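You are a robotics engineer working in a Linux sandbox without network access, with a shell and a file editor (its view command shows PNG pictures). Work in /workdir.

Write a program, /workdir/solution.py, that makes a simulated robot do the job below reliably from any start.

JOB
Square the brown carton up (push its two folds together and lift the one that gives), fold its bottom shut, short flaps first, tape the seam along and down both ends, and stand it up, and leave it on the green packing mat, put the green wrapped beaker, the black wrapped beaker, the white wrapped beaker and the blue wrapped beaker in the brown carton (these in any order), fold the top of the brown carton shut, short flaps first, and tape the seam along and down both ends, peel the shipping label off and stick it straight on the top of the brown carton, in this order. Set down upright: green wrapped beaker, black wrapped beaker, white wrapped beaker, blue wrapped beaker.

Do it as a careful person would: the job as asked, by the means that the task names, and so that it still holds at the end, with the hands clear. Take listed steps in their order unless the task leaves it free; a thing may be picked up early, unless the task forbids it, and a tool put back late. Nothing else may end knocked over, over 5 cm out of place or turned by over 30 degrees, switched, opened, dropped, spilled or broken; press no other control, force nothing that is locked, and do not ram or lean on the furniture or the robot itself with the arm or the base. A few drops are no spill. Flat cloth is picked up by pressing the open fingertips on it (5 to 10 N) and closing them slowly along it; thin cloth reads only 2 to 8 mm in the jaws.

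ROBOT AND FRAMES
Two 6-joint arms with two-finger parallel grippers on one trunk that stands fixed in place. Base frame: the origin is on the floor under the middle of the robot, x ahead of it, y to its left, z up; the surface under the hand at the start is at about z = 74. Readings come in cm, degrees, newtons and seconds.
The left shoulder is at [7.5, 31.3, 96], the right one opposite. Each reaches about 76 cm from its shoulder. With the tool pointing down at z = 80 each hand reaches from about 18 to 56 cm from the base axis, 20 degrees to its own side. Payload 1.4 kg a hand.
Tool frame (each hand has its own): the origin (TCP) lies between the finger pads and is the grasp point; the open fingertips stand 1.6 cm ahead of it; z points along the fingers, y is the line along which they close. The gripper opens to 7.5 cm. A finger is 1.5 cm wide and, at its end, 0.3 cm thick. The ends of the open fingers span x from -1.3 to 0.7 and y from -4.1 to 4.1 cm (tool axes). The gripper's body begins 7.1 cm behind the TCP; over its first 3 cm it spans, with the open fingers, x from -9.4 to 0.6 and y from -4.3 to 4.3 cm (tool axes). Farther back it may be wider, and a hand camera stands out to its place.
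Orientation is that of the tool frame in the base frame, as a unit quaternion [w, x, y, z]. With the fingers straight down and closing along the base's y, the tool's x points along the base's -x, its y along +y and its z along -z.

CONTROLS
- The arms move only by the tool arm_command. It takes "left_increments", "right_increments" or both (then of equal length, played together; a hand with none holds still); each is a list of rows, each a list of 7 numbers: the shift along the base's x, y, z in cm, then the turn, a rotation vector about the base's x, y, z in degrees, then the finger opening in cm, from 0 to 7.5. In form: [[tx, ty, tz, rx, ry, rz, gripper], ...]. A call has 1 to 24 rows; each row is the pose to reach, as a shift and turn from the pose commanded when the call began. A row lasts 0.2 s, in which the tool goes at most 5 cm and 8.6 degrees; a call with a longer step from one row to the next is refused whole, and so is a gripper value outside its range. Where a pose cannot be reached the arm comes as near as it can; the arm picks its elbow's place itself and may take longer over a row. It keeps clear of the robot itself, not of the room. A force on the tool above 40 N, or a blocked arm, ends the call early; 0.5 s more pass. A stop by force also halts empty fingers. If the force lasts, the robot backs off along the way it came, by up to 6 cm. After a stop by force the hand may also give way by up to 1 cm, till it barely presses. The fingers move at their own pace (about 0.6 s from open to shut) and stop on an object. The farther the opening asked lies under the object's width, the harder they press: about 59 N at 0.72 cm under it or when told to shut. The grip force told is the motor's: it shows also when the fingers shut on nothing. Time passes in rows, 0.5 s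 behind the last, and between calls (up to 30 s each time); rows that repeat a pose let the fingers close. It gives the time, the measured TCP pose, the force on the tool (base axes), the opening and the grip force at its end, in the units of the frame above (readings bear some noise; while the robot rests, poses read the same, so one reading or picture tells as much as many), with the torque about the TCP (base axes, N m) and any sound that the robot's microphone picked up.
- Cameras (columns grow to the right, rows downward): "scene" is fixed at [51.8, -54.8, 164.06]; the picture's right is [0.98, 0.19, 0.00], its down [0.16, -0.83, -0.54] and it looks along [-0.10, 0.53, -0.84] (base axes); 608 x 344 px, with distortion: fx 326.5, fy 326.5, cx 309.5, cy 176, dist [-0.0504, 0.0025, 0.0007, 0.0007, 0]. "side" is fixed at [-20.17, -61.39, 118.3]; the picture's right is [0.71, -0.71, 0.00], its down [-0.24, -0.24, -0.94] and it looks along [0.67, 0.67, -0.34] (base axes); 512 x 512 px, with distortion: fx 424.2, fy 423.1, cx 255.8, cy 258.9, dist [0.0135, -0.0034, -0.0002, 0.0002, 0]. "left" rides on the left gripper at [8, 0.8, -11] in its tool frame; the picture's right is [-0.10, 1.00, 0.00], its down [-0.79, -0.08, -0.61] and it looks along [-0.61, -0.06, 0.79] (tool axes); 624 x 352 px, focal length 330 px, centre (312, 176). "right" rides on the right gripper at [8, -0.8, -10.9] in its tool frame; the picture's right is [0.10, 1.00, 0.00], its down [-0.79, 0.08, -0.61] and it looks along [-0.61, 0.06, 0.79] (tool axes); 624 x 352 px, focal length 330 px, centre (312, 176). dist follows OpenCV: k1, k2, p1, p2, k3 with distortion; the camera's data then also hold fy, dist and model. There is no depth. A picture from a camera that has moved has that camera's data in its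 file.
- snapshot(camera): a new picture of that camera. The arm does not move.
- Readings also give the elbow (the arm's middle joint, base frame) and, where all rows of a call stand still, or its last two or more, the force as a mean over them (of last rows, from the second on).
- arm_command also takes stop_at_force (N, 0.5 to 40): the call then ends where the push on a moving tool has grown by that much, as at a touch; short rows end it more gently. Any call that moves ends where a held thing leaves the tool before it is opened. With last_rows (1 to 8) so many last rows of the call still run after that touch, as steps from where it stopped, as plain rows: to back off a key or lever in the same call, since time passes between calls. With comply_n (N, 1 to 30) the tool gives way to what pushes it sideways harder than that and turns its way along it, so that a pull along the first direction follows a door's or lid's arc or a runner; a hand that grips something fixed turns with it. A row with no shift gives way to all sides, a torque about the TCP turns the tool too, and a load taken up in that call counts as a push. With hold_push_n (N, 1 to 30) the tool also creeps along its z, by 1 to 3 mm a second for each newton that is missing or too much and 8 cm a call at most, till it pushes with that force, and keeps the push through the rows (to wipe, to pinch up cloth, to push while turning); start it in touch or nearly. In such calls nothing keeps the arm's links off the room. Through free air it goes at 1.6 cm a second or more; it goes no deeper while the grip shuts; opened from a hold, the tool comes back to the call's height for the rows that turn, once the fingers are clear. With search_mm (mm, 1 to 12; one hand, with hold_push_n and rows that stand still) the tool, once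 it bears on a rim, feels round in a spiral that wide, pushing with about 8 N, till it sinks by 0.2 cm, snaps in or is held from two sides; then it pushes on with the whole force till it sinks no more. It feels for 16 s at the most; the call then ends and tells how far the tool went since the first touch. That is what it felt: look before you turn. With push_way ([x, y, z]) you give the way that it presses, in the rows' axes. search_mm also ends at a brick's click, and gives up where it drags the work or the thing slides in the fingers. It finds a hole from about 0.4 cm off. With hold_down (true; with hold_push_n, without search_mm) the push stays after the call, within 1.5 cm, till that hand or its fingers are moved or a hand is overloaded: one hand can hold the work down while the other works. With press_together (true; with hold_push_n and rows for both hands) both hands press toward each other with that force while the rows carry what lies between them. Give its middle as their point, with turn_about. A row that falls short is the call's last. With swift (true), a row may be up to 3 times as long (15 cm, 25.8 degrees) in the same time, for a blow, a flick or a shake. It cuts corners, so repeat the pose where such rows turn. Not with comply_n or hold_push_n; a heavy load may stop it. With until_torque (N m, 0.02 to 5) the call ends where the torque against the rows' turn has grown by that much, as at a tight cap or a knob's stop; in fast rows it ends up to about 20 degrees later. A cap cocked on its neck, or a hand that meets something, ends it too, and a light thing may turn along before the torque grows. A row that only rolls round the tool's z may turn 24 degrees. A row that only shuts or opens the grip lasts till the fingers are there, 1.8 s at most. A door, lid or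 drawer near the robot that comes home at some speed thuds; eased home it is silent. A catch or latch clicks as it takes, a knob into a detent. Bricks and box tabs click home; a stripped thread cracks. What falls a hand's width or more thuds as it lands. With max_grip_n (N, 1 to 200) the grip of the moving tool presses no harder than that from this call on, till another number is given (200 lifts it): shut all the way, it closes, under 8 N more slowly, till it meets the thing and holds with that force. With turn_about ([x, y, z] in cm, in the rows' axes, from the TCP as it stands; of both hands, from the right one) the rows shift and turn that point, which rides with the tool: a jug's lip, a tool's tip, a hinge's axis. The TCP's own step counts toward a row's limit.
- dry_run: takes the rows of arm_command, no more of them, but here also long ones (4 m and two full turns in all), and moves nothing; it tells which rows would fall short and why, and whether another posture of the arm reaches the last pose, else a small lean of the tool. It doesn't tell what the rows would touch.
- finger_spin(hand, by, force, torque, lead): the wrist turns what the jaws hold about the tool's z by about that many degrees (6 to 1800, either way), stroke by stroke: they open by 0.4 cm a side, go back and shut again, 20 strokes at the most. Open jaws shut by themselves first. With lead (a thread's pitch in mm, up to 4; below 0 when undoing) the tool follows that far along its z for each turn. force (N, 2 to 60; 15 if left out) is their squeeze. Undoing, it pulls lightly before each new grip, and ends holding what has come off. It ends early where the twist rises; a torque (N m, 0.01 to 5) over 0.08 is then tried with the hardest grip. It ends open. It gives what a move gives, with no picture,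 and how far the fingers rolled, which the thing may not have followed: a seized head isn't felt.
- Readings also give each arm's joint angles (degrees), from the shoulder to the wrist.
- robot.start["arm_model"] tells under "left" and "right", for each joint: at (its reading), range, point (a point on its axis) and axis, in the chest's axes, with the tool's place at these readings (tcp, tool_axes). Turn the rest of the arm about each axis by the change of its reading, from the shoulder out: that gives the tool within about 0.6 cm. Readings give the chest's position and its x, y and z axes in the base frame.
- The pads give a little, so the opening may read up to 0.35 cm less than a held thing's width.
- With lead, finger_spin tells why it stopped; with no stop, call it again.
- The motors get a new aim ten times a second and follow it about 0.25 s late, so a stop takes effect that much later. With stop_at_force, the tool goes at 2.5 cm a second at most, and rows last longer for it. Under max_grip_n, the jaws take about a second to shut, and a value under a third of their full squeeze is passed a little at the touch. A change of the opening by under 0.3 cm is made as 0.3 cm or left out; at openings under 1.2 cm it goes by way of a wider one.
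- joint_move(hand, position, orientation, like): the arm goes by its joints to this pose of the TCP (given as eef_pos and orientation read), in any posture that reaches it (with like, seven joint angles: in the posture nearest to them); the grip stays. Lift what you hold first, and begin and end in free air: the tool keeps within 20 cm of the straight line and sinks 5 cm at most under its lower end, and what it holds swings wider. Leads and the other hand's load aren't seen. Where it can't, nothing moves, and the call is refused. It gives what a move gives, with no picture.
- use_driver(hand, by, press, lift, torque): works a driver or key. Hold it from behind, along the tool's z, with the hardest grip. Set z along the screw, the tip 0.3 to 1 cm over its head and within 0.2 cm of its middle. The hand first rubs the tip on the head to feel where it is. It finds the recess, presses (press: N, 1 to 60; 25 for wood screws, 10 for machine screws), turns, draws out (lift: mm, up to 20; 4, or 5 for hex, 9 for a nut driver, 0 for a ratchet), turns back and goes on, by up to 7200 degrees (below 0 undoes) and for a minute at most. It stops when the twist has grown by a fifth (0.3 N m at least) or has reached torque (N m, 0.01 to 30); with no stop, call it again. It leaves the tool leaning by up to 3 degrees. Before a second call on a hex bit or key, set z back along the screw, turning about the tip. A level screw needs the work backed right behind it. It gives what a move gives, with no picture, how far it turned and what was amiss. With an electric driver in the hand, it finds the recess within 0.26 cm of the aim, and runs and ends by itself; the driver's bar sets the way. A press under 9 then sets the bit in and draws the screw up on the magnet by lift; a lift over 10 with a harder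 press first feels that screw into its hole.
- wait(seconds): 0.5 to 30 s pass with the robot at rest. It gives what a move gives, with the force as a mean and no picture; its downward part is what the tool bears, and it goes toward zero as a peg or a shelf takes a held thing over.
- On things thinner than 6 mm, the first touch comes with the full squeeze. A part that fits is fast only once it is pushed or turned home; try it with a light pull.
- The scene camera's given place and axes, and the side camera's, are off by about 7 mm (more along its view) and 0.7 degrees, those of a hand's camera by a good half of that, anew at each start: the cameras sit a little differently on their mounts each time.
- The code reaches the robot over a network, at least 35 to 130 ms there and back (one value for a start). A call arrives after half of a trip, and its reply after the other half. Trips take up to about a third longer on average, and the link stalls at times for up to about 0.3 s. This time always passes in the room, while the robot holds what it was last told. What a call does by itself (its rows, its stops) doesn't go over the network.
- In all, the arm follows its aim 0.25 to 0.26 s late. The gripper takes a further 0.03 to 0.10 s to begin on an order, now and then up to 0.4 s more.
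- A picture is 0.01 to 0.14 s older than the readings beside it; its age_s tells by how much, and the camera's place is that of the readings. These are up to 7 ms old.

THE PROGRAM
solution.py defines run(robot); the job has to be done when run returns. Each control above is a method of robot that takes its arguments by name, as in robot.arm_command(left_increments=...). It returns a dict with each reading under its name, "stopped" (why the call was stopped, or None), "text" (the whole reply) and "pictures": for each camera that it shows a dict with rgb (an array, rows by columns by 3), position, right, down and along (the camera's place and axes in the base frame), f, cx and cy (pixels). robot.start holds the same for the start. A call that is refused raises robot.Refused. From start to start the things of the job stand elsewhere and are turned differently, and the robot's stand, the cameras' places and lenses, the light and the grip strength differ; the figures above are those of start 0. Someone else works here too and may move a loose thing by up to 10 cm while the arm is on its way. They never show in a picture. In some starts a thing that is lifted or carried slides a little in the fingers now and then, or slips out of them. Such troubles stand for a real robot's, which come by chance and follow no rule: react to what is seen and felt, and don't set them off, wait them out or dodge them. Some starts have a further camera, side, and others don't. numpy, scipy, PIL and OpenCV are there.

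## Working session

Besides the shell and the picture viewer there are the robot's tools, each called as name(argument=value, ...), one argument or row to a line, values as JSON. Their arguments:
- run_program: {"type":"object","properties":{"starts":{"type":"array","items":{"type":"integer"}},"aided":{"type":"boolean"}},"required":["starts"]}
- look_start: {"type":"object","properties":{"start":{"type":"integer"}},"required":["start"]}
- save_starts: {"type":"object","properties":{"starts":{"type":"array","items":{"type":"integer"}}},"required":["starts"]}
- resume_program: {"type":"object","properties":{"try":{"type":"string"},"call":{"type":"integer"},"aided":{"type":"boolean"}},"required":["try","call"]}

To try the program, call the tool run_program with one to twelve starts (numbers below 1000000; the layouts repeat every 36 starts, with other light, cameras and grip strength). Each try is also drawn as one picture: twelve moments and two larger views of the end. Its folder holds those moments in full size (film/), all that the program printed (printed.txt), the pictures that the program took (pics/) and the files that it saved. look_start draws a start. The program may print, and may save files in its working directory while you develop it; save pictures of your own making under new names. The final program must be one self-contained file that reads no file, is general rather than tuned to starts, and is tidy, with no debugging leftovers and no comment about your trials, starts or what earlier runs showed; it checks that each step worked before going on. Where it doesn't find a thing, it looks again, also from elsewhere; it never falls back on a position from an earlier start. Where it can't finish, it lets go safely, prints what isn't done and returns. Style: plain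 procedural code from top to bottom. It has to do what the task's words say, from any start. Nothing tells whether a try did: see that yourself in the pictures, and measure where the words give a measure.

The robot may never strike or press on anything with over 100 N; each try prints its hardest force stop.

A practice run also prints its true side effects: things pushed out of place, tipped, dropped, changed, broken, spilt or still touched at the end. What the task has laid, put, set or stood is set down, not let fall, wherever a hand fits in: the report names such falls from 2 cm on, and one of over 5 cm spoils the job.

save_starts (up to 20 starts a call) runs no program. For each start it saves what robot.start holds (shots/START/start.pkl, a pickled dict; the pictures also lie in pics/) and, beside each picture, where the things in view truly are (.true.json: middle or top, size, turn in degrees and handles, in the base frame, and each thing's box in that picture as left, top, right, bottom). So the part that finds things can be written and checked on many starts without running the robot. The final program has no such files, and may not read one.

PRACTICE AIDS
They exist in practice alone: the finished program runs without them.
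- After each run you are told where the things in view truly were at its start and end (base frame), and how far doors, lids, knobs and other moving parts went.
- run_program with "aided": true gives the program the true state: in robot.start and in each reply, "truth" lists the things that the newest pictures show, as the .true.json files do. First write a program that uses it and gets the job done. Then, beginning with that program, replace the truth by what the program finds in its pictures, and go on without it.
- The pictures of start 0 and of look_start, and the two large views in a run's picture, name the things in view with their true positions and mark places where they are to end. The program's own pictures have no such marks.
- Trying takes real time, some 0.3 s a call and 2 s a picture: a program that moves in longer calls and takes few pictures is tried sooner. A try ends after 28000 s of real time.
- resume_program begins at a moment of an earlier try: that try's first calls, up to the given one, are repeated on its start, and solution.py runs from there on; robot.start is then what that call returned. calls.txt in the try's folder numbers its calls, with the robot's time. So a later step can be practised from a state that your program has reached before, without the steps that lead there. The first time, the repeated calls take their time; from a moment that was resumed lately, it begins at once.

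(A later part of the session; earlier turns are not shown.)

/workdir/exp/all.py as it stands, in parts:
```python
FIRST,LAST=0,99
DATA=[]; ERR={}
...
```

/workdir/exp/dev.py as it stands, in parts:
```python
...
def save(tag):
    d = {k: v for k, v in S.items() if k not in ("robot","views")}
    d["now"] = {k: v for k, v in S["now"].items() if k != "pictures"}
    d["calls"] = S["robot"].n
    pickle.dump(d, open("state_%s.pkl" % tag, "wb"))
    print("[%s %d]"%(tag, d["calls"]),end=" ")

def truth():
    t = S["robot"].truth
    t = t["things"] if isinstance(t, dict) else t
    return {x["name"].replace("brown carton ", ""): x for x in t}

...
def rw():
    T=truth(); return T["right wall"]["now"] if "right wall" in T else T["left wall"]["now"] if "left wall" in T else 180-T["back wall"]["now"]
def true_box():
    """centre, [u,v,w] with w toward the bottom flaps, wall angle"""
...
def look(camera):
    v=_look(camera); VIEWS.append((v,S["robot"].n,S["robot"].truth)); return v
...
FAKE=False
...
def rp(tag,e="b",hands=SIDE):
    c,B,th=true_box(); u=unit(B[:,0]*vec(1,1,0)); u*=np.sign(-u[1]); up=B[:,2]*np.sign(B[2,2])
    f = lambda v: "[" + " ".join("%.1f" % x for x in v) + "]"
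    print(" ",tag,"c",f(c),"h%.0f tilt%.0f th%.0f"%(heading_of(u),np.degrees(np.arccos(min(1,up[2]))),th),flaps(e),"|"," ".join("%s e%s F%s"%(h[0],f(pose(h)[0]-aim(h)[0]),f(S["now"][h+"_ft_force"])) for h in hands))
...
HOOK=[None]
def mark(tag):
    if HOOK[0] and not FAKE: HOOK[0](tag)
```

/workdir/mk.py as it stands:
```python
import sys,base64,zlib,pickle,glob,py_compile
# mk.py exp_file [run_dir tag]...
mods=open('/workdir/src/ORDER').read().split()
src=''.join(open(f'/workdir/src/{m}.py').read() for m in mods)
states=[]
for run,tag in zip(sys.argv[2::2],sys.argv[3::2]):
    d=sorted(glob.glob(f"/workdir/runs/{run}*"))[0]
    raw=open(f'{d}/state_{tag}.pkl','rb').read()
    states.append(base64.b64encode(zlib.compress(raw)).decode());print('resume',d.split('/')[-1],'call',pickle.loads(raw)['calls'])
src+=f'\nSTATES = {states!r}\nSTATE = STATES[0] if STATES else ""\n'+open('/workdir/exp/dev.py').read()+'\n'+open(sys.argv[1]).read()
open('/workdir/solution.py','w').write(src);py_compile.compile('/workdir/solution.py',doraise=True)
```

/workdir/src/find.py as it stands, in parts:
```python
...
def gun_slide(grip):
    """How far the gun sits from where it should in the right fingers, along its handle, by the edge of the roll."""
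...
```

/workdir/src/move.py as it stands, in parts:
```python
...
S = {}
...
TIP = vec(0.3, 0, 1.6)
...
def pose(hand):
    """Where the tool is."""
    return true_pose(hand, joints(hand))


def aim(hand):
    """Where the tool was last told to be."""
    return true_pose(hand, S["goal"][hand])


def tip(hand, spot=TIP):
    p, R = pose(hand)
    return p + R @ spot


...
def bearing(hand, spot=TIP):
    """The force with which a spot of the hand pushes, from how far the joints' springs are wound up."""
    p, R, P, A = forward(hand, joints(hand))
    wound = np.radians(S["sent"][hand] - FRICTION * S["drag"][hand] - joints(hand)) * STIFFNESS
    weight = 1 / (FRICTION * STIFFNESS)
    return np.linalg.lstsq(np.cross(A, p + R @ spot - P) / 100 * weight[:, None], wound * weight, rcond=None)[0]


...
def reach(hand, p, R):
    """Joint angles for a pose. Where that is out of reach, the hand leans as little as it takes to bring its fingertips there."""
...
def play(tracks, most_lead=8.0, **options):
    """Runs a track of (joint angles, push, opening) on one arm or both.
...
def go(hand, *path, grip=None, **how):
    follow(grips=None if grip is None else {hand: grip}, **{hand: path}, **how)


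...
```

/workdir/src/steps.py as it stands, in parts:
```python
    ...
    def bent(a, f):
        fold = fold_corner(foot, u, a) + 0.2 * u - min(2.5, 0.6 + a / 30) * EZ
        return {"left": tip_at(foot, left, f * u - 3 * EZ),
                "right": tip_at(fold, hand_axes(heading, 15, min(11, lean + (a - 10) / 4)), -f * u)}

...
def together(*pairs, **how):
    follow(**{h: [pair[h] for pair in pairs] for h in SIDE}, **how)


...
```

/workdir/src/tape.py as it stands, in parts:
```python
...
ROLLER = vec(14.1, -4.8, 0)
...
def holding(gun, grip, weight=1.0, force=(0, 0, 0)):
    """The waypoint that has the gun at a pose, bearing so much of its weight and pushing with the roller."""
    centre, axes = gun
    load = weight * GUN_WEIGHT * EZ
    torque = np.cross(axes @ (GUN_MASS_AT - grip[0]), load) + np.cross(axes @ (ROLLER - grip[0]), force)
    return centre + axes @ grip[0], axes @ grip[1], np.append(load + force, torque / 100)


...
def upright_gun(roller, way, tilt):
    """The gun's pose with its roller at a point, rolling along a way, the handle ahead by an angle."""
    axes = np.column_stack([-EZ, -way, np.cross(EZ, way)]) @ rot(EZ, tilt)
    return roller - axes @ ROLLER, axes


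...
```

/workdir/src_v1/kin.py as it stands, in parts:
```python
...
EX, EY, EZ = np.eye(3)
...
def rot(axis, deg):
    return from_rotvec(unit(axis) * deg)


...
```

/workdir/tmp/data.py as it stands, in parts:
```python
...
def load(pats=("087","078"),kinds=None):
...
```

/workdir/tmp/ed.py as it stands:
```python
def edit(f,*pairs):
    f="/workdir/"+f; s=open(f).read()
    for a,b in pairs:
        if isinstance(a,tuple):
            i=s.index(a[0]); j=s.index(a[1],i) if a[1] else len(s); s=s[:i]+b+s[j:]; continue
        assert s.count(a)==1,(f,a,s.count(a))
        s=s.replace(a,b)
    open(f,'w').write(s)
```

View /workdir/runs/089_start22/film.png

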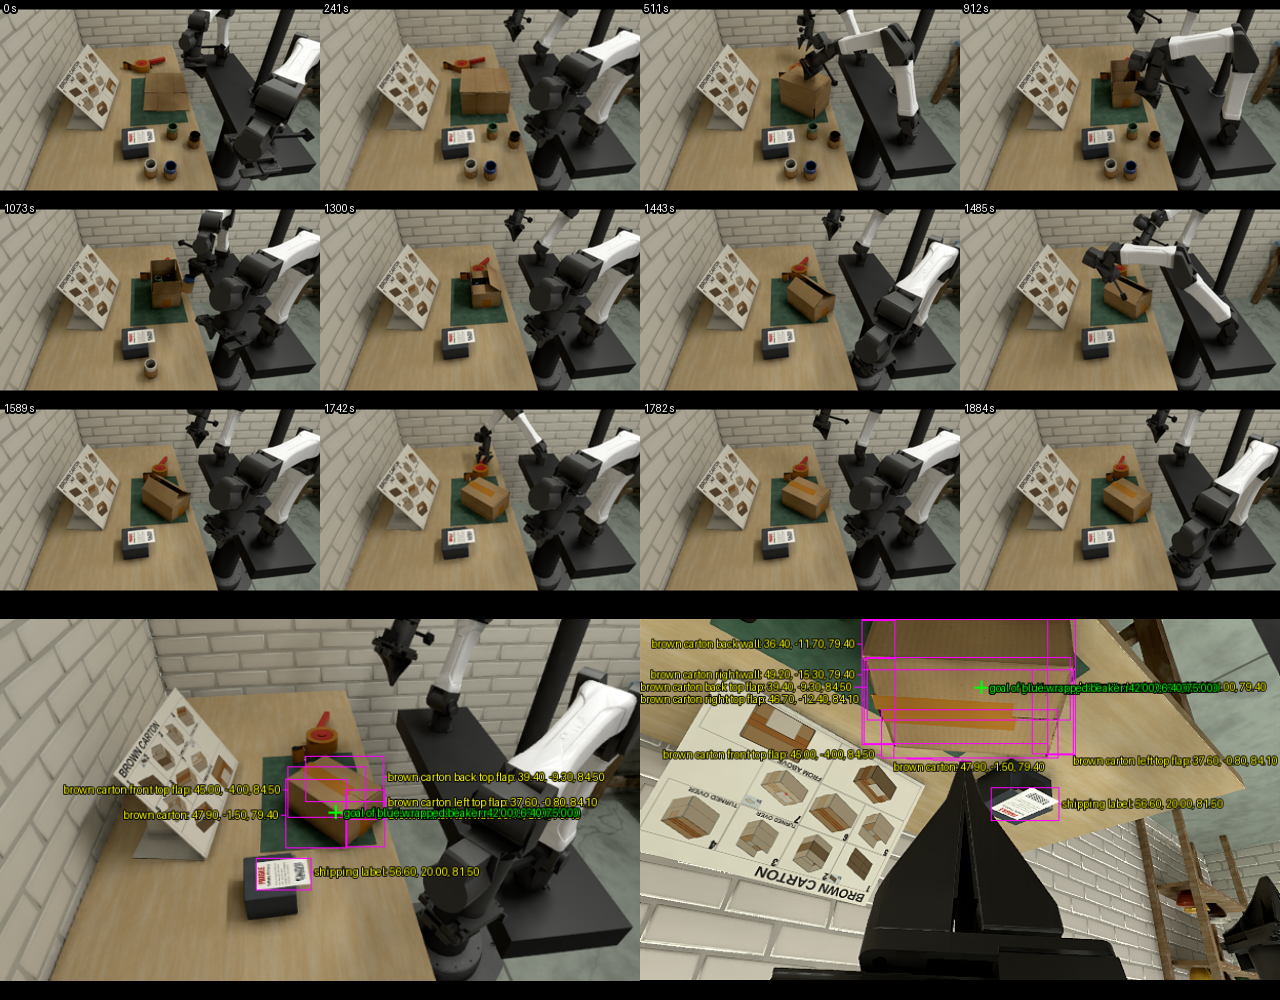

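View /workdir/runs/089_start9/film.png

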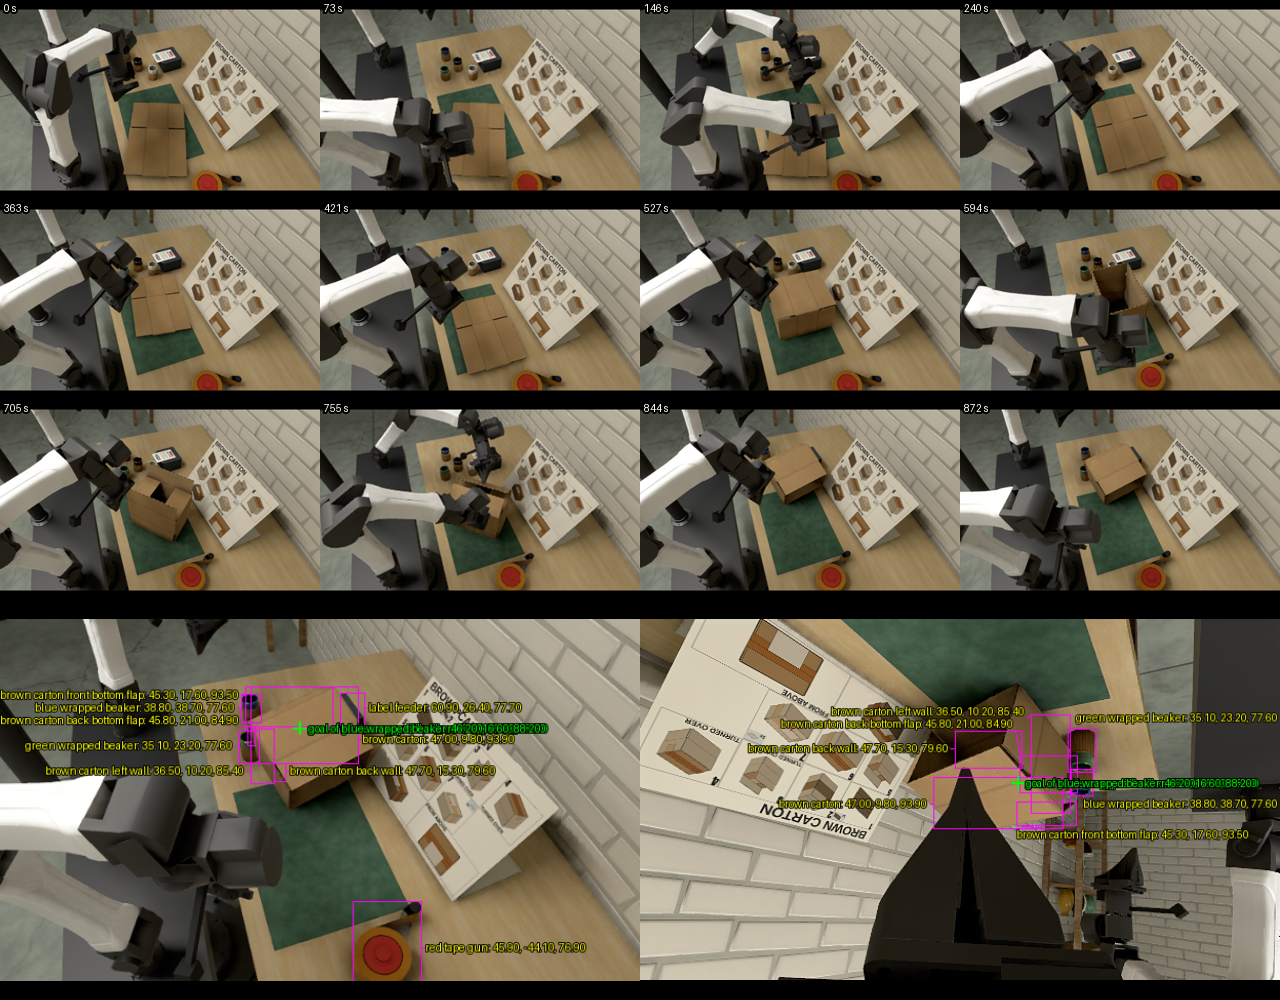

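View /workdir/runs/089_start6/film.png

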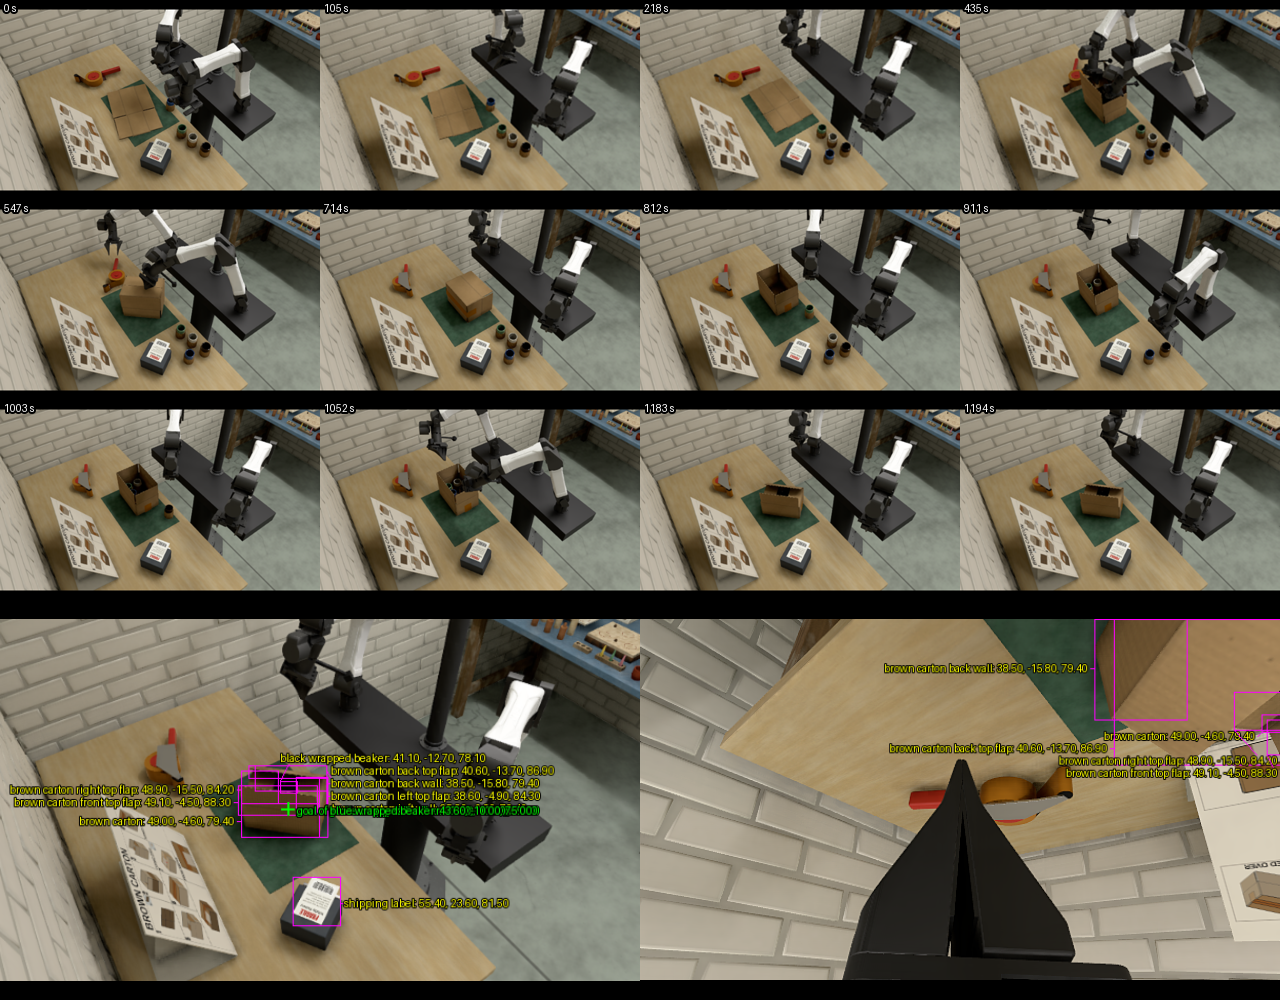

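```bash
cd /workdir; sed -n 365,400p runs/089_start9/calls.txt | cut -c1-100
```

```text
365 771.7 s arm_command
366 775.3 s arm_command
367 778.9 s arm_command
368 779.0 s snapshot
369 779.0 s snapshot
370 782.1 s arm_command
371 783.9 s arm_command
372 787.3 s arm_command
373 790.7 s arm_command
374 793.8 s arm_command
375 795.6 s arm_command
376 795.7 s snapshot
377 800.1 s arm_command
378 802.3 s arm_command
379 806.5 s arm_command
380 808.6 s arm_command
381 813.0 s arm_command
382 815.2 s arm_command
383 817.4 s arm_command
384 822.8 s arm_command
385 824.8 s arm_command
386 827.2 s arm_command
387 828.8 s arm_command
388 831.4 s arm_command
389 835.6 s arm_command
390 839.8 s arm_command
391 839.9 s snapshot
392 844.2 s arm_command
393 844.2 s snapshot
394 844.3 s snapshot
395 851.4 s arm_command
396 851.4 s snapshot
397 855.5 s arm_command
398 855.6 s snapshot
399 855.6 s snapshot
400 868.6 s arm_command
```

```bash
cd /workdir && sed -n 140,200p exp/dev.py
cat > exp/e30.py <<'E'
exec_all=True
E
sed -n '1,200p' exp/all.py | sed 's/^FIRST,LAST=0,99/FIRST,LAST=0,3/' > exp/e30.py
cat >> exp/e30.py <<'E'
def tell(tag,top,way,grip):
    p,R=pose("right"); A=R@grip[1].T; d=p-A@grip[0]+A@ROLLER-top; side=np.cross(way,EZ)
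    if FAKE: return
    look("scene"); look("left")
    print(" ",tag,"u%.1f s%.1f z%.1f a%.0f yaw%.0f"%(d@way,d@side,d[2],np.degrees(np.arctan2(-A[:,0]@way,-A[2,0])),np.degrees(np.arcsin(A[:,2]@way))),"B",(np.array([way,side,EZ])@bearing("right",R.T@(top+d-p))).round(1),end=" ")
    rp("",hands=("left",))
def tape_seam(top, heading, grip):
    way = rot(EZ, heading) @ EY
    def rolling(along, up, tilt, ahead=0.0, lift=0.0):
        return holding(upright_gun(top + along * way + up * EZ, way, tilt), grip, 1, ahead * way + lift * EZ)
    start = rolling(-17.5, -3, 0)
    play({"right": [(reach("right", *start[:2]), start[2], 0)]})
    go("right", rolling(-15, -4, 0), rest=2)
    gun_slide(grip); print(top); save("wall"); tell("ready",top,way,grip)
    for how in ((-4, 0), (-4, 0, 3), (-4, 0, 6.3), (-3, 0, 6.3, 1),(-1.6, 0, 6.3, 1), (-1.5, 0, 3, 1), (-1.3, 0, 0.5, 1)):
        go("right", rolling(-12.55, *how), step=0.5); tell(str(how),top,way,grip)
    raise KeyError
E
python3 mk.py exp/e30.py 089_start9 s3 && python3 fake.py
```

```text
        sc=min(room,12)+min(z-low,0)*10-np.abs(q-joints(hand)).max()/50
        if best is None or sc>best[0]: best=(sc,p,R)
    if best[0]<3: print("poor view",best[0])
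    swing(**{hand:best[1:]},grips={hand:7.5})
def beaker(n,default=(39.5,22.9)):
    x=None if FAKE else truth().get(n+" wrapped beaker")
    return vec(*(x["centre"][:2] if x else default),74.0)
def bk(tag,n,hand):
    if FAKE: return
    look("side"); x=truth().get(n+" wrapped beaker")
    print("  ",tag,(np.array(x["centre"]),x["tilt"],"rel",pose(hand)[1].T@(x["centre"]-pose(hand)[0])) if x else "?","w%.2f"%width(hand),"e",pose(hand)[0]-aim(hand)[0])
HOOK=[None]
def mark(tag):
    if HOOK[0] and not FAKE: HOOK[0](tag)
resume 089_start9 call 315
state match [0.0]
straddle -7.0
[43.   -9.   92.07]
FAILED KeyError() [('tape_bottom', 1808), ('seal', 1790), ('attempt', 380), ('shut_and_tape', 1781), ('tape_seam', 2108)]
None [41.79 -9.66] 35 calls; leant: {'tape_bottom/seal/place_carton/shift_carton r': 13}
```

resume_program(
  try="089_start9",
  call=315,
  aided=true,
)

```text
start 9: the program ran to its end; ended at 802 s after 83 calls; force stops 1, the hardest at 40 N; side effects: carton back bottom is still touched; carton front bottom is still touched; pc gun is still touched; picture: runs/090_start9/film.png
truly, at the start (base frame, cm): brown carton middle [43.1, -10.0, 74.4], turned -110.0 degrees; green packing mat top [42.5, -10.0, 74.2], turned -90.0 degrees; green wrapped beaker middle [35.2, 23.1, 77.6], turned 169.0 degrees; brown carton inside top [39.0, -8.5, 82.0], turned -110.0 degrees; black wrapped beaker middle [43.5, 27.8, 77.6], turned -73.0 degrees; white wrapped beaker middle [49.6, 18.8, 77.6], turned -16.0 degrees; blue wrapped beaker middle [38.8, 38.7, 77.6], turned 112.0 degrees; shipping label middle [58.3, 26.2, 81.5], turned -85.0 degrees; brown carton front bottom flap middle [34.8, -7.0, 74.4], turned to 0.0 degrees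 (shut 90.0, open 0.0); brown carton left bottom flap middle [36.4, -3.8, 75.0], turned to 0.0 degrees (shut 90.0, open 0.0); brown carton back bottom flap middle [29.6, -21.0, 75.3], turned to 0.0 degrees (shut 90.0, open 0.0); brown carton left wall middle [44.4, -6.7, 75.0], turned to 2.0 degrees (shut 90.0, open 0.0); brown carton back wall middle [38.0, -24.1, 75.3], turned to 178.0 degrees (shut 90.0, open 0.0); brown carton right wall middle [36.7, -27.4, 74.6], turned to 2.0 degrees (shut 90.0, open 0.0); brown carton left top flap middle [52.3, -9.7, 75.0], turned to 0.0 degrees (shut 90.0, open 0.0); brown carton front top flap middle [51.5, -13.1, 74.4], turned to 0.0 degrees (shut 90.0, open 0.0)
truly, at the end (base frame, cm): brown carton middle [40.0, -14.5, 86.8], turned -35.0 degrees; green packing mat top [42.5, -10.0, 74.2], turned -90.0 degrees; green wrapped beaker middle [35.1, 23.2, 77.6], turned 169.0 degrees; brown carton inside top [44.5, -8.2, 91.3], turned -35.0 degrees; black wrapped beaker middle [43.5, 27.8, 77.6], turned -73.0 degrees; white wrapped beaker middle [50.4, 22.2, 77.6], turned -18.0 degrees; blue wrapped beaker middle [38.8, 38.7, 77.6], turned 112.0 degrees; shipping label middle [58.3, 26.2, 81.5], turned -85.0 degrees; brown carton front bottom flap middle [42.3, -11.4, 91.9], turned to 90.3 degrees (shut 90.0, open 0.0); brown carton left bottom flap middle [38.7, -4.3, 91.5], turned to 90.0 degrees (shut 90.0, open 0.0); brown carton back bottom flap middle [47.3, -5.5, 91.9], turned to 90.1 degrees (shut 90.0, open 0.0); red tape gun middle [57.3, -21.1, 105.3], turned 43.0 degrees; brown carton right bottom flap middle [50.8, -12.6, 91.5], turned to 90.0 degrees (shut 90.0, open 0.0); brown carton left wall middle [35.7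, -1.9, 86.8], turned to 87.4 degrees (shut 90.0, open 0.0); brown carton back wall middle [49.5, -2.4, 86.8], turned to 92.6 degrees (shut 90.0, open 0.0); brown carton right wall middle [53.9, -14.9, 86.8], turned to 87.4 degrees (shut 90.0, open 0.0)
truly, parts that move: brown carton front bottom flap turns from 90 (shut) to 0 (open) degrees: 0 at the start, 0 to 90.3 on the way, 90.3 at the end; brown carton left bottom flap turns from 90 (shut) to 0 (open) degrees: 0 at the start, -0.1 to 144.2 on the way, 90 at the end; brown carton back bottom flap turns from 90 (shut) to 0 (open) degrees: 0 at the start, 0 to 90.3 on the way, 90.1 at the end; brown carton left wall turns from 90 (shut) to 0 (open) degrees: 2 at the start, 2 to 135 on the way, 87.4 at the end; brown carton back wall turns from 90 (shut) to 0 (open) degrees: 178 at the start, 45 to 178 on the way, 92.6 at the end; brown carton right wall turns from 90 (shut) to 0 (open) degrees: 2 at the start, 2 to 135 on the way, 87.4 at the end; brown carton left top flap turns from 90 (shut) to 0 (open) degrees: 0 at the start, 0 to 0 on the way, -0 at the end; brown carton front top flap turns from 90 (shut) to 0 (open) degrees: 0 at the start, -1.3 to 5.2 on the way, 0.2 at the end
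```

```bash
cd /workdir && sed 's/   */ /g' runs/090_start9/printed.txt | cut -c1-230; ls runs/090_start9/pics | tail -18 | tr '\n' ' '; cat mont.py | head -20
```

```text
state match [0.0]
 bottom half shut[43.9 -8.8] h45 s0 q0.42 e[-0.4 0.4] dh0 th90 b=-0 f=0 l=87 r=86
straddle -0.6
slide0.4 [43.85 -8.76 92.07]
[wall 375] ready u-15.1 s0.5 z-4.0 a-1 yaw0 B [-0.7 1.1 0.8] c [44.8 -8.4 86.8] h54 tilt0 th87 b=90 f=90 l=90 | l e[1.0 -1.1 -0.6] F[1.3 -2.2 10.5]
 (-4, 0) u-12.9 s0.6 z-3.9 a-0 yaw-0 B [-0.6 1.6 0.7] c [44.8 -8.4 86.8] h54 tilt0 th87 b=90 f=90 l=90 r=90 | l e[1.0 -1.1 -0.6] F[1.7 -1.5 11.4]
 (-4, 0, 3) u-12.4 s0.5 z-3.8 a-1 yaw-0 B [2.2 1.2 1.1] c [44.8 -8.4 86.8] h54 tilt0 th87 b=90 f=90 l=90 r=90 | l e[1.0 -1.1 -0.6] F[1.6 -1.2 11.8]
 (-4, 0, 6.3) u-12.0 s0.5 z-3.9 a-1 yaw-0 B [5.3 0.9 1.2] c [44.8 -8.4 86.8] h54 tilt0 th87 b=90 f=90 l=90 r=90 | l e[1.0 -1.1 -0.6] F[0.7 -0.8 11.6]
 (-3, 0, 6.3, 1) u-12.1 s0.7 z-2.4 a-1 yaw-0 B [5.2 0.9 2.1] c [44.8 -8.4 86.8] h54 tilt0 th87 b=90 f=90 l=90 r=90 | l e[1.0 -1.1 -0.6] F[2.0 -0.6 10.7]
 (-1.6, 0, 6.3, 1) u-12.0 s0.8 z-1.2 a-1 yaw-1 B [5.1 0.2 2.4] c [44.8 -8.4 86.8] h54 tilt0 th87 b=90 f=90 l=90 r=90 | l e[1.0 -1.1 -0.6] F[0.1 -0.3 11.5]
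 (-1.5, 0, 3, 1) u-12.3 s0.9 z-0.8 a-1 yaw-0 B [2. 0.6 1.9] c [44.8 -8.4 86.8] h54 tilt0 th87 b=90 f=90 l=90 r=90 | l e[1.0 -1.1 -0.6] F[1.9 -1.5 8.9]
 (-1.3, 0, 0.5, 1) u-12.7 s1.0 z-0.5 a-0 yaw-0 B [-0.3 1. 1.2] c [44.8 -8.4 86.8] h54 tilt0 th87 b=90 f=90 l=90 r=90 | l e[1.0 -1.1 -0.6] F[1.7 -2.7 10.7]
FAILED KeyError() [('tape_bottom', 1808), ('seal', 1790), ('attempt', 380), ('shut_and_tape', 1781), ('tape_seam', 2108)]
 
433_left.json 433_left.png 435_scene.json 435_scene.png 436_left.json 436_left.png 438_scene.json 438_scene.png 439_left.json 439_left.png 441_scene.json 441_scene.png 442_left.json 442_left.png 444_scene.json 444_scene.png 445_left.json 445_left.png import sys,cv2,numpy as np
# usage: mont.py cols scale files...   (suffix :r rotates by 180)
cols=int(sys.argv[1]);sc=float(sys.argv[2]);ims=[]
for f in sys.argv[3:]:
    r=f.endswith(':r');f=f[:-2] if r else f
    im=cv2.imread(f)
    if r: im=im[::-1,::-1].copy()
    im=cv2.resize(im,None,fx=sc,fy=sc,interpolation=cv2.INTER_CUBIC if sc>1 else cv2.INTER_AREA)
    cv2.putText(im,f.split('/')[-1][:-4],(3,14),0,0.5,(0,255,255),1)
    ims.append(im)
h=max(i.shape[0] for i in ims);w=max(i.shape[1] for i in ims)
rows=(len(ims)+cols-1)//cols
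o=np.zeros((rows*h,cols*w,3),np.uint8)
for k,i in enumerate(ims): o[k//cols*h:k//cols*h+i.shape[0],k%cols*w:k%cols*w+i.shape[1]]=i
cv2.imwrite('/workdir/tmp/m.png',o)
```

```bash
cd /workdir && cat src/steps.py; sed -n 634,650p runs/089_start15/calls.txt | tr '\n' ';'; python3 - <<'E'
import pickle,numpy as np
np.set_printoptions(precision=0,suppress=True,linewidth=200)
L=pickle.load(open('/workdir/runs/089_start15/log.pkl','rb'))
for x in L[-22:-8]: print(x['right'][0],x['right'][2],x['right'][3][:3],'|',x['left'][2])
E
```

```text
# ---------------------------------------------------------------- squaring and turning the carton

def drag_flat(middle, heading, goal):
    """Presses both hands on the flat carton and slides it toward a goal, and by up to 45 degrees toward lying straight.

    The fingertips creep over the card, so they go briskly and farther than the carton is to."""
    turn = np.clip(-1.3 * heading, -55, 55)
    shift = (goal - middle) * (1.25 + 3 / (np.linalg.norm(goal - middle) + 1.5))
    shift *= min(1, (12 if abs(heading) < 40 else 3) / (np.linalg.norm(shift) + 0.01))
    slant = np.clip(heading + turn / 2, -22, 22) - turn / 2
    across, along = np.abs(rot(EZ, slant - heading) @ EY)[:2]
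    arm = rot(EZ, slant) @ EY * min(10.5 / (across + 0.01), 15.5 / (along + 0.01), 9.5 + abs(turn) / 10)

    def spot(hand, t):
        return middle + shift * (t - 0.1) + 0.9 * EZ + SIDE[hand] * rot(EZ, turn * t) @ arm

    def waypoint(hand, t, lean, up=0.0, down=0.0):
        ahead = spot(hand, t + 0.1) - spot(hand, t)
        return tip_at(spot(hand, t) + up * EZ, hand_axes(0, lean, -SIDE[hand] * 18), down * (0.8 * ahead / (np.linalg.norm(ahead) + 0.02) - EZ))

    lean = {h: best_lean(h, lambda a: [waypoint(h, t, a) for t in (0, 1)], 12, most=56) for h in SIDE}

    def both(t, *how):
        return {h: waypoint(h, t, lean[h], *how) for h in SIDE}

    stages = 2 + int(max(np.linalg.norm(spot(h, 1) - spot(h, 0)) for h in SIDE) / 3)
    swing(**both(0, 16), grips={"left": 0, "right": 0})
    confirm_carton()
    together(both(0, 1.5), both(0))
    together(*[both(t, 0, 4) for t in np.linspace(0, 1, stages)], both(1), both(1, 1.5), both(1, 16))


def fold_corner(foot, u, angle):
    """The right fold, with the left one at foot and the walls at an angle."""
    a = np.radians(angle)
    return foot + 22.5 * u + 0.35 * EZ + 15.3 * (u * np.cos(a) + EZ * np.sin(a))


def at_left_fold(middle, heading):
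    """The waypoint for the left hand beside the flat carton, leaning back as far as it takes to clear the label feeder."""
    choices = [tip_at(middle + 20 * rot(EZ, heading) @ EY, hand_axes(heading, lean, -22)) for lean in (15, 22, 29, 36)]
    return max(choices, key=lambda w: min(clearance([w], 0, [feeder()]), 1.5))


def push_folds(middle, heading, lean, force):
    """Pushes the folds of the flat carton together, lifts the right one and squares the carton up.

    The right fingers overhang the fold, so that they bear on the upper layer alone."""
    u = rot(EZ, heading) @ -EY
    left, right = at_left_fold(middle, heading)[1], hand_axes(heading, 15, lean)
    foot, far = middle - 20.0 * u, middle + 21.0 * u
    swing(left=tip_at(foot + 16 * EZ, left), right=tip_at(far + 16 * EZ, right), grips={"left": 0, "right": 0})
    confirm_carton()
    follow(left=[tip_at(foot + EZ, left), tip_at(foot, left, -5 * EZ)], right=[tip_at(far + EZ, right), tip_at(far, right, -5 * EZ)], step=2, rest=1)
    foot, far = tip("left"), tip("right")
    far = foot + 37.3 * u + (far[2] + 0.55 - foot[2]) * EZ
    go("right", tip_at(far + 3.5 * u + 0.3 * EZ, right), tip_at(far + 2.5 * u, right), tip_at(far, right), step=0.8)

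    def flat(f, up):
        return {"left": tip_at(foot, left, f * u - 3 * EZ), "right": tip_at(far + up * EZ, right, -f * u)}

    def bent(a, f):
        fold = fold_corner(foot, u, a) + 0.2 * u - min(2.5, 0.6 + a / 30) * EZ
        return {"left": tip_at(foot, left, f * u - 3 * EZ),
                "right": tip_at(fold, hand_axes(heading, 15, min(11, lean + (a - 10) / 4)), -f * u)}

    together(flat(10, 0), flat(13, 1.3), step=0.5)
    slid = ((tip("left") - foot) @ u - 0.8) * u * (not FAKE)
    foot, far = foot + slid, far + slid
    together(flat(force, 1.5), flat(force, 1.6), flat(force, 1.8), flat(force, 2.3), flat(force, 3), bent(20, 0.72 * force), bent(30, 0.5 * force), bent(40, 0.4 * force), step=1, most_lead=25)
    together(bent(45, 9))
    span = np.linalg.norm(tip("left") - tip("right"))
    print("span %.1f" % span)  #D
    if not 32 < span < 35.6 and not FAKE:
        together(flat(6, 0.3), flat(0, 0.3), step=1)
        raise Failed("the fold did not give")
    together(bent(60, 6), bent(75, 4), bent(90, 3), step=1)
    go("right", *[tip_at(fold_corner(foot, u, a) + out * u - 2 * EZ, aim("right")[1]) for a, out in ((70, 0.5), (50, 0.5), (35, 1), (30, 3))], step=1.5)
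    go("right", moved("right", 8 * EZ))
    over_fold(foot, heading, 30)


def square_again(middle, heading, angle):
    """Squares up a carton whose walls have sprung back to an angle."""
    u = rot(EZ, heading) @ -EY
    foot = middle - (11.5 + 7.6 * np.cos(np.radians(angle))) * u
    left = at_left_fold(foot + 18.6 * u, heading)[1]
    swing(left=tip_at(foot - 4 * u + 22 * EZ, left), right=tip_at(foot + 38 * u + 24 * EZ, hand_axes(heading, 15, 22)), grips={"left": 0})
    go("left", tip_at(foot - 2 * u + 2 * EZ, left), tip_at(foot - 1.5 * u, left, -4 * EZ), tip_at(foot, left, -4 * EZ), step=2)
    over_fold(foot, heading, angle)


def over_fold(foot, heading, first):
    """Takes the raised fold between the right hand's fingers and bends the walls well past square, so that they spring back to it."""
    jaws, lean, u = 7.0, np.radians(22), rot(EZ, heading) @ -EY
    left, right = aim("left")[1], hand_axes(heading, 15, 22)
    across, along = -u * np.cos(lean) + EZ * np.sin(lean), -u * np.sin(lean) - EZ * np.cos(lean)

    def astride(angle):
        corner, a = fold_corner(foot, u, angle), np.radians(angle)
        if angle < 70:
            return corner + 2.3 * along + jaws / 2 * across
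        return corner - jaws * np.sin(a + lean) / np.sin(a) * u - jaws / 2 * across

    go("right", tip_at(astride(first) + 4 * u + 6 * EZ, right), grip=jaws)
    go("right", tip_at(astride(first) + 3 * u, right), tip_at(astride(first), right), step=1.5)
    arc = [point for point in ((first + 1, 4, 0), (45, 5, 0), (60, 4, 0), (75, 3, 3), (91, 2, 10)) if point[0] > first]
    follow(left=[tip_at(foot, left, f * u - 5 * EZ) for _, f, _ in arc], right=[tip_at(astride(a), right, -f * u - d * EZ) for a, f, d in arc], step=1)
    go("left", moved("left", -1.5 * u + 6 * EZ), moved("left", -8 * u + 20 * EZ))
    go("right", *[tip_at(astride(a), right, -f * u - d * EZ) for a, f, d in ((100, 1, 10), (115, 0, 8), (135, 0, 7))], step=1)
    pause(25)
    go("right", *[tip_at(astride(a) + up * EZ, right) for a, up in ((125, 0), (110, 0.3), (95, 1), (90, 3), (90, 10))], step=1)


def at_end(hand, middle, heading, lean, gap=0.0, squeeze=0.0, down=0.0):
    """The waypoint with a hand's shut fingertips at the middle of its end wall."""
    inward = SIDE[hand] * rot(EZ, heading) @ -EY
    splay = 36 - min(12, max(0, -SIDE[hand] * heading / 3.5))
    return tip_at(middle - (11.35 + gap) * inward, hand_axes(heading, lean, -SIDE[hand] * splay), squeeze * inward - down * EZ)


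def by_its_ends(*how):
    return {h: at_end(h, *how) for h in SIDE}


def in_reach(*pairs, room=3):
    return all(solve(h, *w[:2])[1] > room and solve(h, *w[:2])[0][2] < 158 for pair in pairs for h, w in pair.items())


def together(*pairs, **how):
    follow(**{h: [pair[h] for pair in pairs] for h in SIDE}, **how)


def turn_over(middle, heading, before, after, goal, squeeze=6.0):
    """Takes the carton between both hands by its end walls and turns its near side to the top.

    before and after are the heights of the grip over the mat; goal is where the grip ends.
    What the wrists lack of a quarter turn, the carton makes up for by rolling over its edge."""
    def on_edge(angle, lift=0.0):
        sin, cos = np.sin(np.radians(angle)), np.cos(np.radians(angle))
        return vec(goal[0] + before * (sin - 1) - after * cos, goal[1], MAT_Z + before * cos + after * sin + lift)

    def aloft(first, amount):
        return [by_its_ends(on_edge(a, 1.5) * EZ + (middle + (on_edge(amount) - middle) * min(1.0, a / 50)) * (EX + EY), heading * (1 - a / amount), first - a, 0, squeeze)
                for a in np.linspace(0, amount, 7)]

    def least_lean(centre, least, gap=0.0):
        return min(lean for lean in range(least, 42, 2) if lean == 40 or in_reach(by_its_ends(centre, 0, lean, gap)))

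    first = max(lean for lean in range(40, 72, 2) if lean == 40 or in_reach(by_its_ends(middle, heading, lean), by_its_ends(middle, heading, lean, 2.5)))
    amount = max(a for a in range(66, 91, 2) if a == 66 or in_reach(*aloft(first, a)[3:]))
    roll = [(on_edge(a), least_lean(on_edge(a), first - amount)) for a in np.linspace(amount, 90, 4)]
    last = roll[-1][1]
    print("lean", first, amount, [r[1] for r in roll])  #D
    swing(**by_its_ends(middle + 20 * EZ, heading, 40, 5), grips={"left": 0, "right": 0})
    confirm_carton()
    together(by_its_ends(middle + 8 * EZ, heading, first, 4), by_its_ends(middle, heading, first, 2.5))
    together(by_its_ends(middle, heading, first), by_its_ends(middle, heading, first, 0, squeeze), step=1)
    mark("held")  #D
    together(*aloft(first, amount), step=1.5, turn=4)
    mark("turned")  #D
    together(by_its_ends(on_edge(amount), 0, first - amount, 0, squeeze), *[by_its_ends(centre, 0, lean, 0, squeeze, 1.5) for centre, lean in roll], step=0.6, rest=2)
    mark("down")  #D
    together(by_its_ends(on_edge(90), 0, last), by_its_ends(on_edge(90), 0, last + 4, 2.5), step=1)
    together(by_its_ends(on_edge(90, 5), 0, min(last + 24, 35), 4), by_its_ends(on_edge(90, 14), 0, 35, 5))
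634 1413.3 s snapshot;635 1416.8 s arm_command;636 1416.9 s snapshot;637 1416.9 s snapshot;638 1418.5 s arm_command;639 1421.5 s arm_command;640 1421.5 s snapshot;641 1421.6 s snapshot;642 1424.6 s arm_command;643 1426.2 s arm_command;644 1429.3 s arm_command;645 1431.1 s arm_command;646 1432.9 s arm_command;647 1434.0 s arm_command;648 1438.3 s arm_command;649 1440.7 s arm_command;650 1442.1 s arm_command;[-25.  -5. 100.  65.  90.   0.] [-25.  -5. 100.  65.  90.   0.] [ 1. -1.  1.] | [47.  5. 84. 73. 88. -4.]
[  8. -25. 112.  72.  74. -36.] [  9. -24. 111.  72.  74. -36.] [-0.  0.  0.] | [-25.  -5. 100.  65.  90.   0.]
[-19.  -5. 102.  69.  89.  -1.] [-19.  -5. 103.  70.  88.  -1.] [-1.  0. -1.] | [-25.  -5. 100.  65.  90.   0.]
[-19.  -5. 102.  69.  89.  -1.] [-19.  -5. 103.  70.  88.  -1.] [-1.  0. -0.] | [-25.  -5. 100.  65.  90.   0.]
[-29.  32.  84.  61.  76. -84.] [-29.  32.  84.  61.  76. -84.] [-1.  1. -1.] | [-25.  -5. 100.  65.  90.   0.]
[-26.  43.  95.  39.  76. -81.] [-27.  43.  95.  39.  76. -81.] [ 0. -0.  0.] | [-25.  -5. 100.  65.  90.   0.]
[-26.  43.  95.  39.  76. -81.] [-26.  43.  95.  39.  76. -81.] [ 0. -1.  3.] | [-25.  -5. 100.  65.  90.   0.]
[-34.  36. 100.  30.  78. -46.] [-34.  37. 101.  31.  78. -47.] [ 2.  0. -0.] | [-25.  -5. 100.  65.  90.   0.]
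[-34.  40. 102.  30.  80. -47.] [-34.  37. 101.  31.  79. -46.] [-1.  2. 11.] | [-25.  -5. 100.  65.  90.   0.]
[-34.  40. 102.  30.  80. -47.] [-33.  37. 101.  31.  78. -46.] [1. 0. 0.] | [-25.  -5. 100.  65.  90.   0.]
[-35.  24.  69.  77.  78. -48.] [-35.  23.  71.  76.  79. -48.] [-1.  0. -0.] | [-25.  -6.  95.  71.  90.   0.]
[-25.  -5. 100.  65.  90.   0.] [-25.  -5. 100.  65.  90.  -0.] [ 2. -1.  1.] | [-25.  -5. 100.  65.  90.   0.]
[-19.  -6. 104.  70.  88.  -2.] [-20.  -6. 104.  70.  88.  -2.] [1. 0. 1.] | [-25.  -5. 100.  65.  90.   0.]
[-25.  -5. 100.  65.  90.   0.] [-25.  -5. 100.  65.  90.   0.] [-0. -1. -0.] | [-25.  -5. 100.  65.  90.   0.]
```

```bash
cd /workdir; grep -c . runs/08[78]*/printed.txt >/dev/null; for d in runs/08[789]*; do echo -n "$d: "; grep -oE "span [0-9.]+" $d/printed.txt | cut -c6- | tr '\n' ' '; echo -n "; "; done
```

```text
runs/087_start1: 34.3 ; runs/087_start2: 34.3 ; runs/087_start20: 34.0 ; runs/087_start26: 26.6 23.8 22.6 21.9 ; runs/087_start33: 34.2 ; runs/087_start4: 33.8 ; runs/087_start6: 34.2 ; runs/088_start15: ; runs/088_start2: 34.3 ; runs/088_start20: 34.0 ; runs/088_start26: ; runs/088_start29: ; runs/088_start4: 33.9 ; runs/088_start6: 34.0 ; runs/088_start9: 34.3 ; runs/089_start13: 34.3 ; runs/089_start15: 34.3 ; runs/089_start2: 34.2 ; runs/089_start22: 34.5 ; runs/089_start26: 34.4 ; runs/089_start29: 34.5 ; runs/089_start6: 34.2 ; runs/089_start9: 25.5 24.3 23.5 34.5 ; 
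```

```bash
cd /workdir && python3 - <<'E'
exec(open('tmp/ed.py').read())
edit('src/steps.py',('''    slid = ((tip''','''    mark("seated")  #D
    slid = ((tip'''),('''    together(bent(45, 9))
''','''    mark("pushed")  #D
    together(bent(45, 9))
'''),('''    foot, far = tip("left"), tip("right")
''','''    mark("down")  #D
    foot, far = tip("left"), tip("right")
'''))
E
sed 's/^FIRST,LAST=0,99/FIRST,LAST=0,1/' exp/all.py > exp/e31.py
cat >> exp/e31.py <<'E'
N=[0]
def hk(tag):
    look("scene"); look("left")
    if "side" in S["robot"].start["pictures"]: look("side")
    T=truth(); print(" ",tag,"L",tip("left").round(1),(tip("left")-aim("left")[0]-aim("left")[1]@TIP).round(1),"R",tip("right").round(1),"FL",S["now"]["left_ft_force"],"c",true_box()[0].round(1),"th%.0f"%rw())
    if tag=="pushed":
        N[0]+=1
        if N[0]==2: raise KeyError
HOOK[0]=hk
E
python3 mk.py exp/e31.py 089_start9 s1 && python3 fake.py
```

```text
resume 089_start9 call 73
state match [0.0]
span 27.3
ALL DONE t=139
None [41.79 -9.66] 22 calls; leant: {}
```

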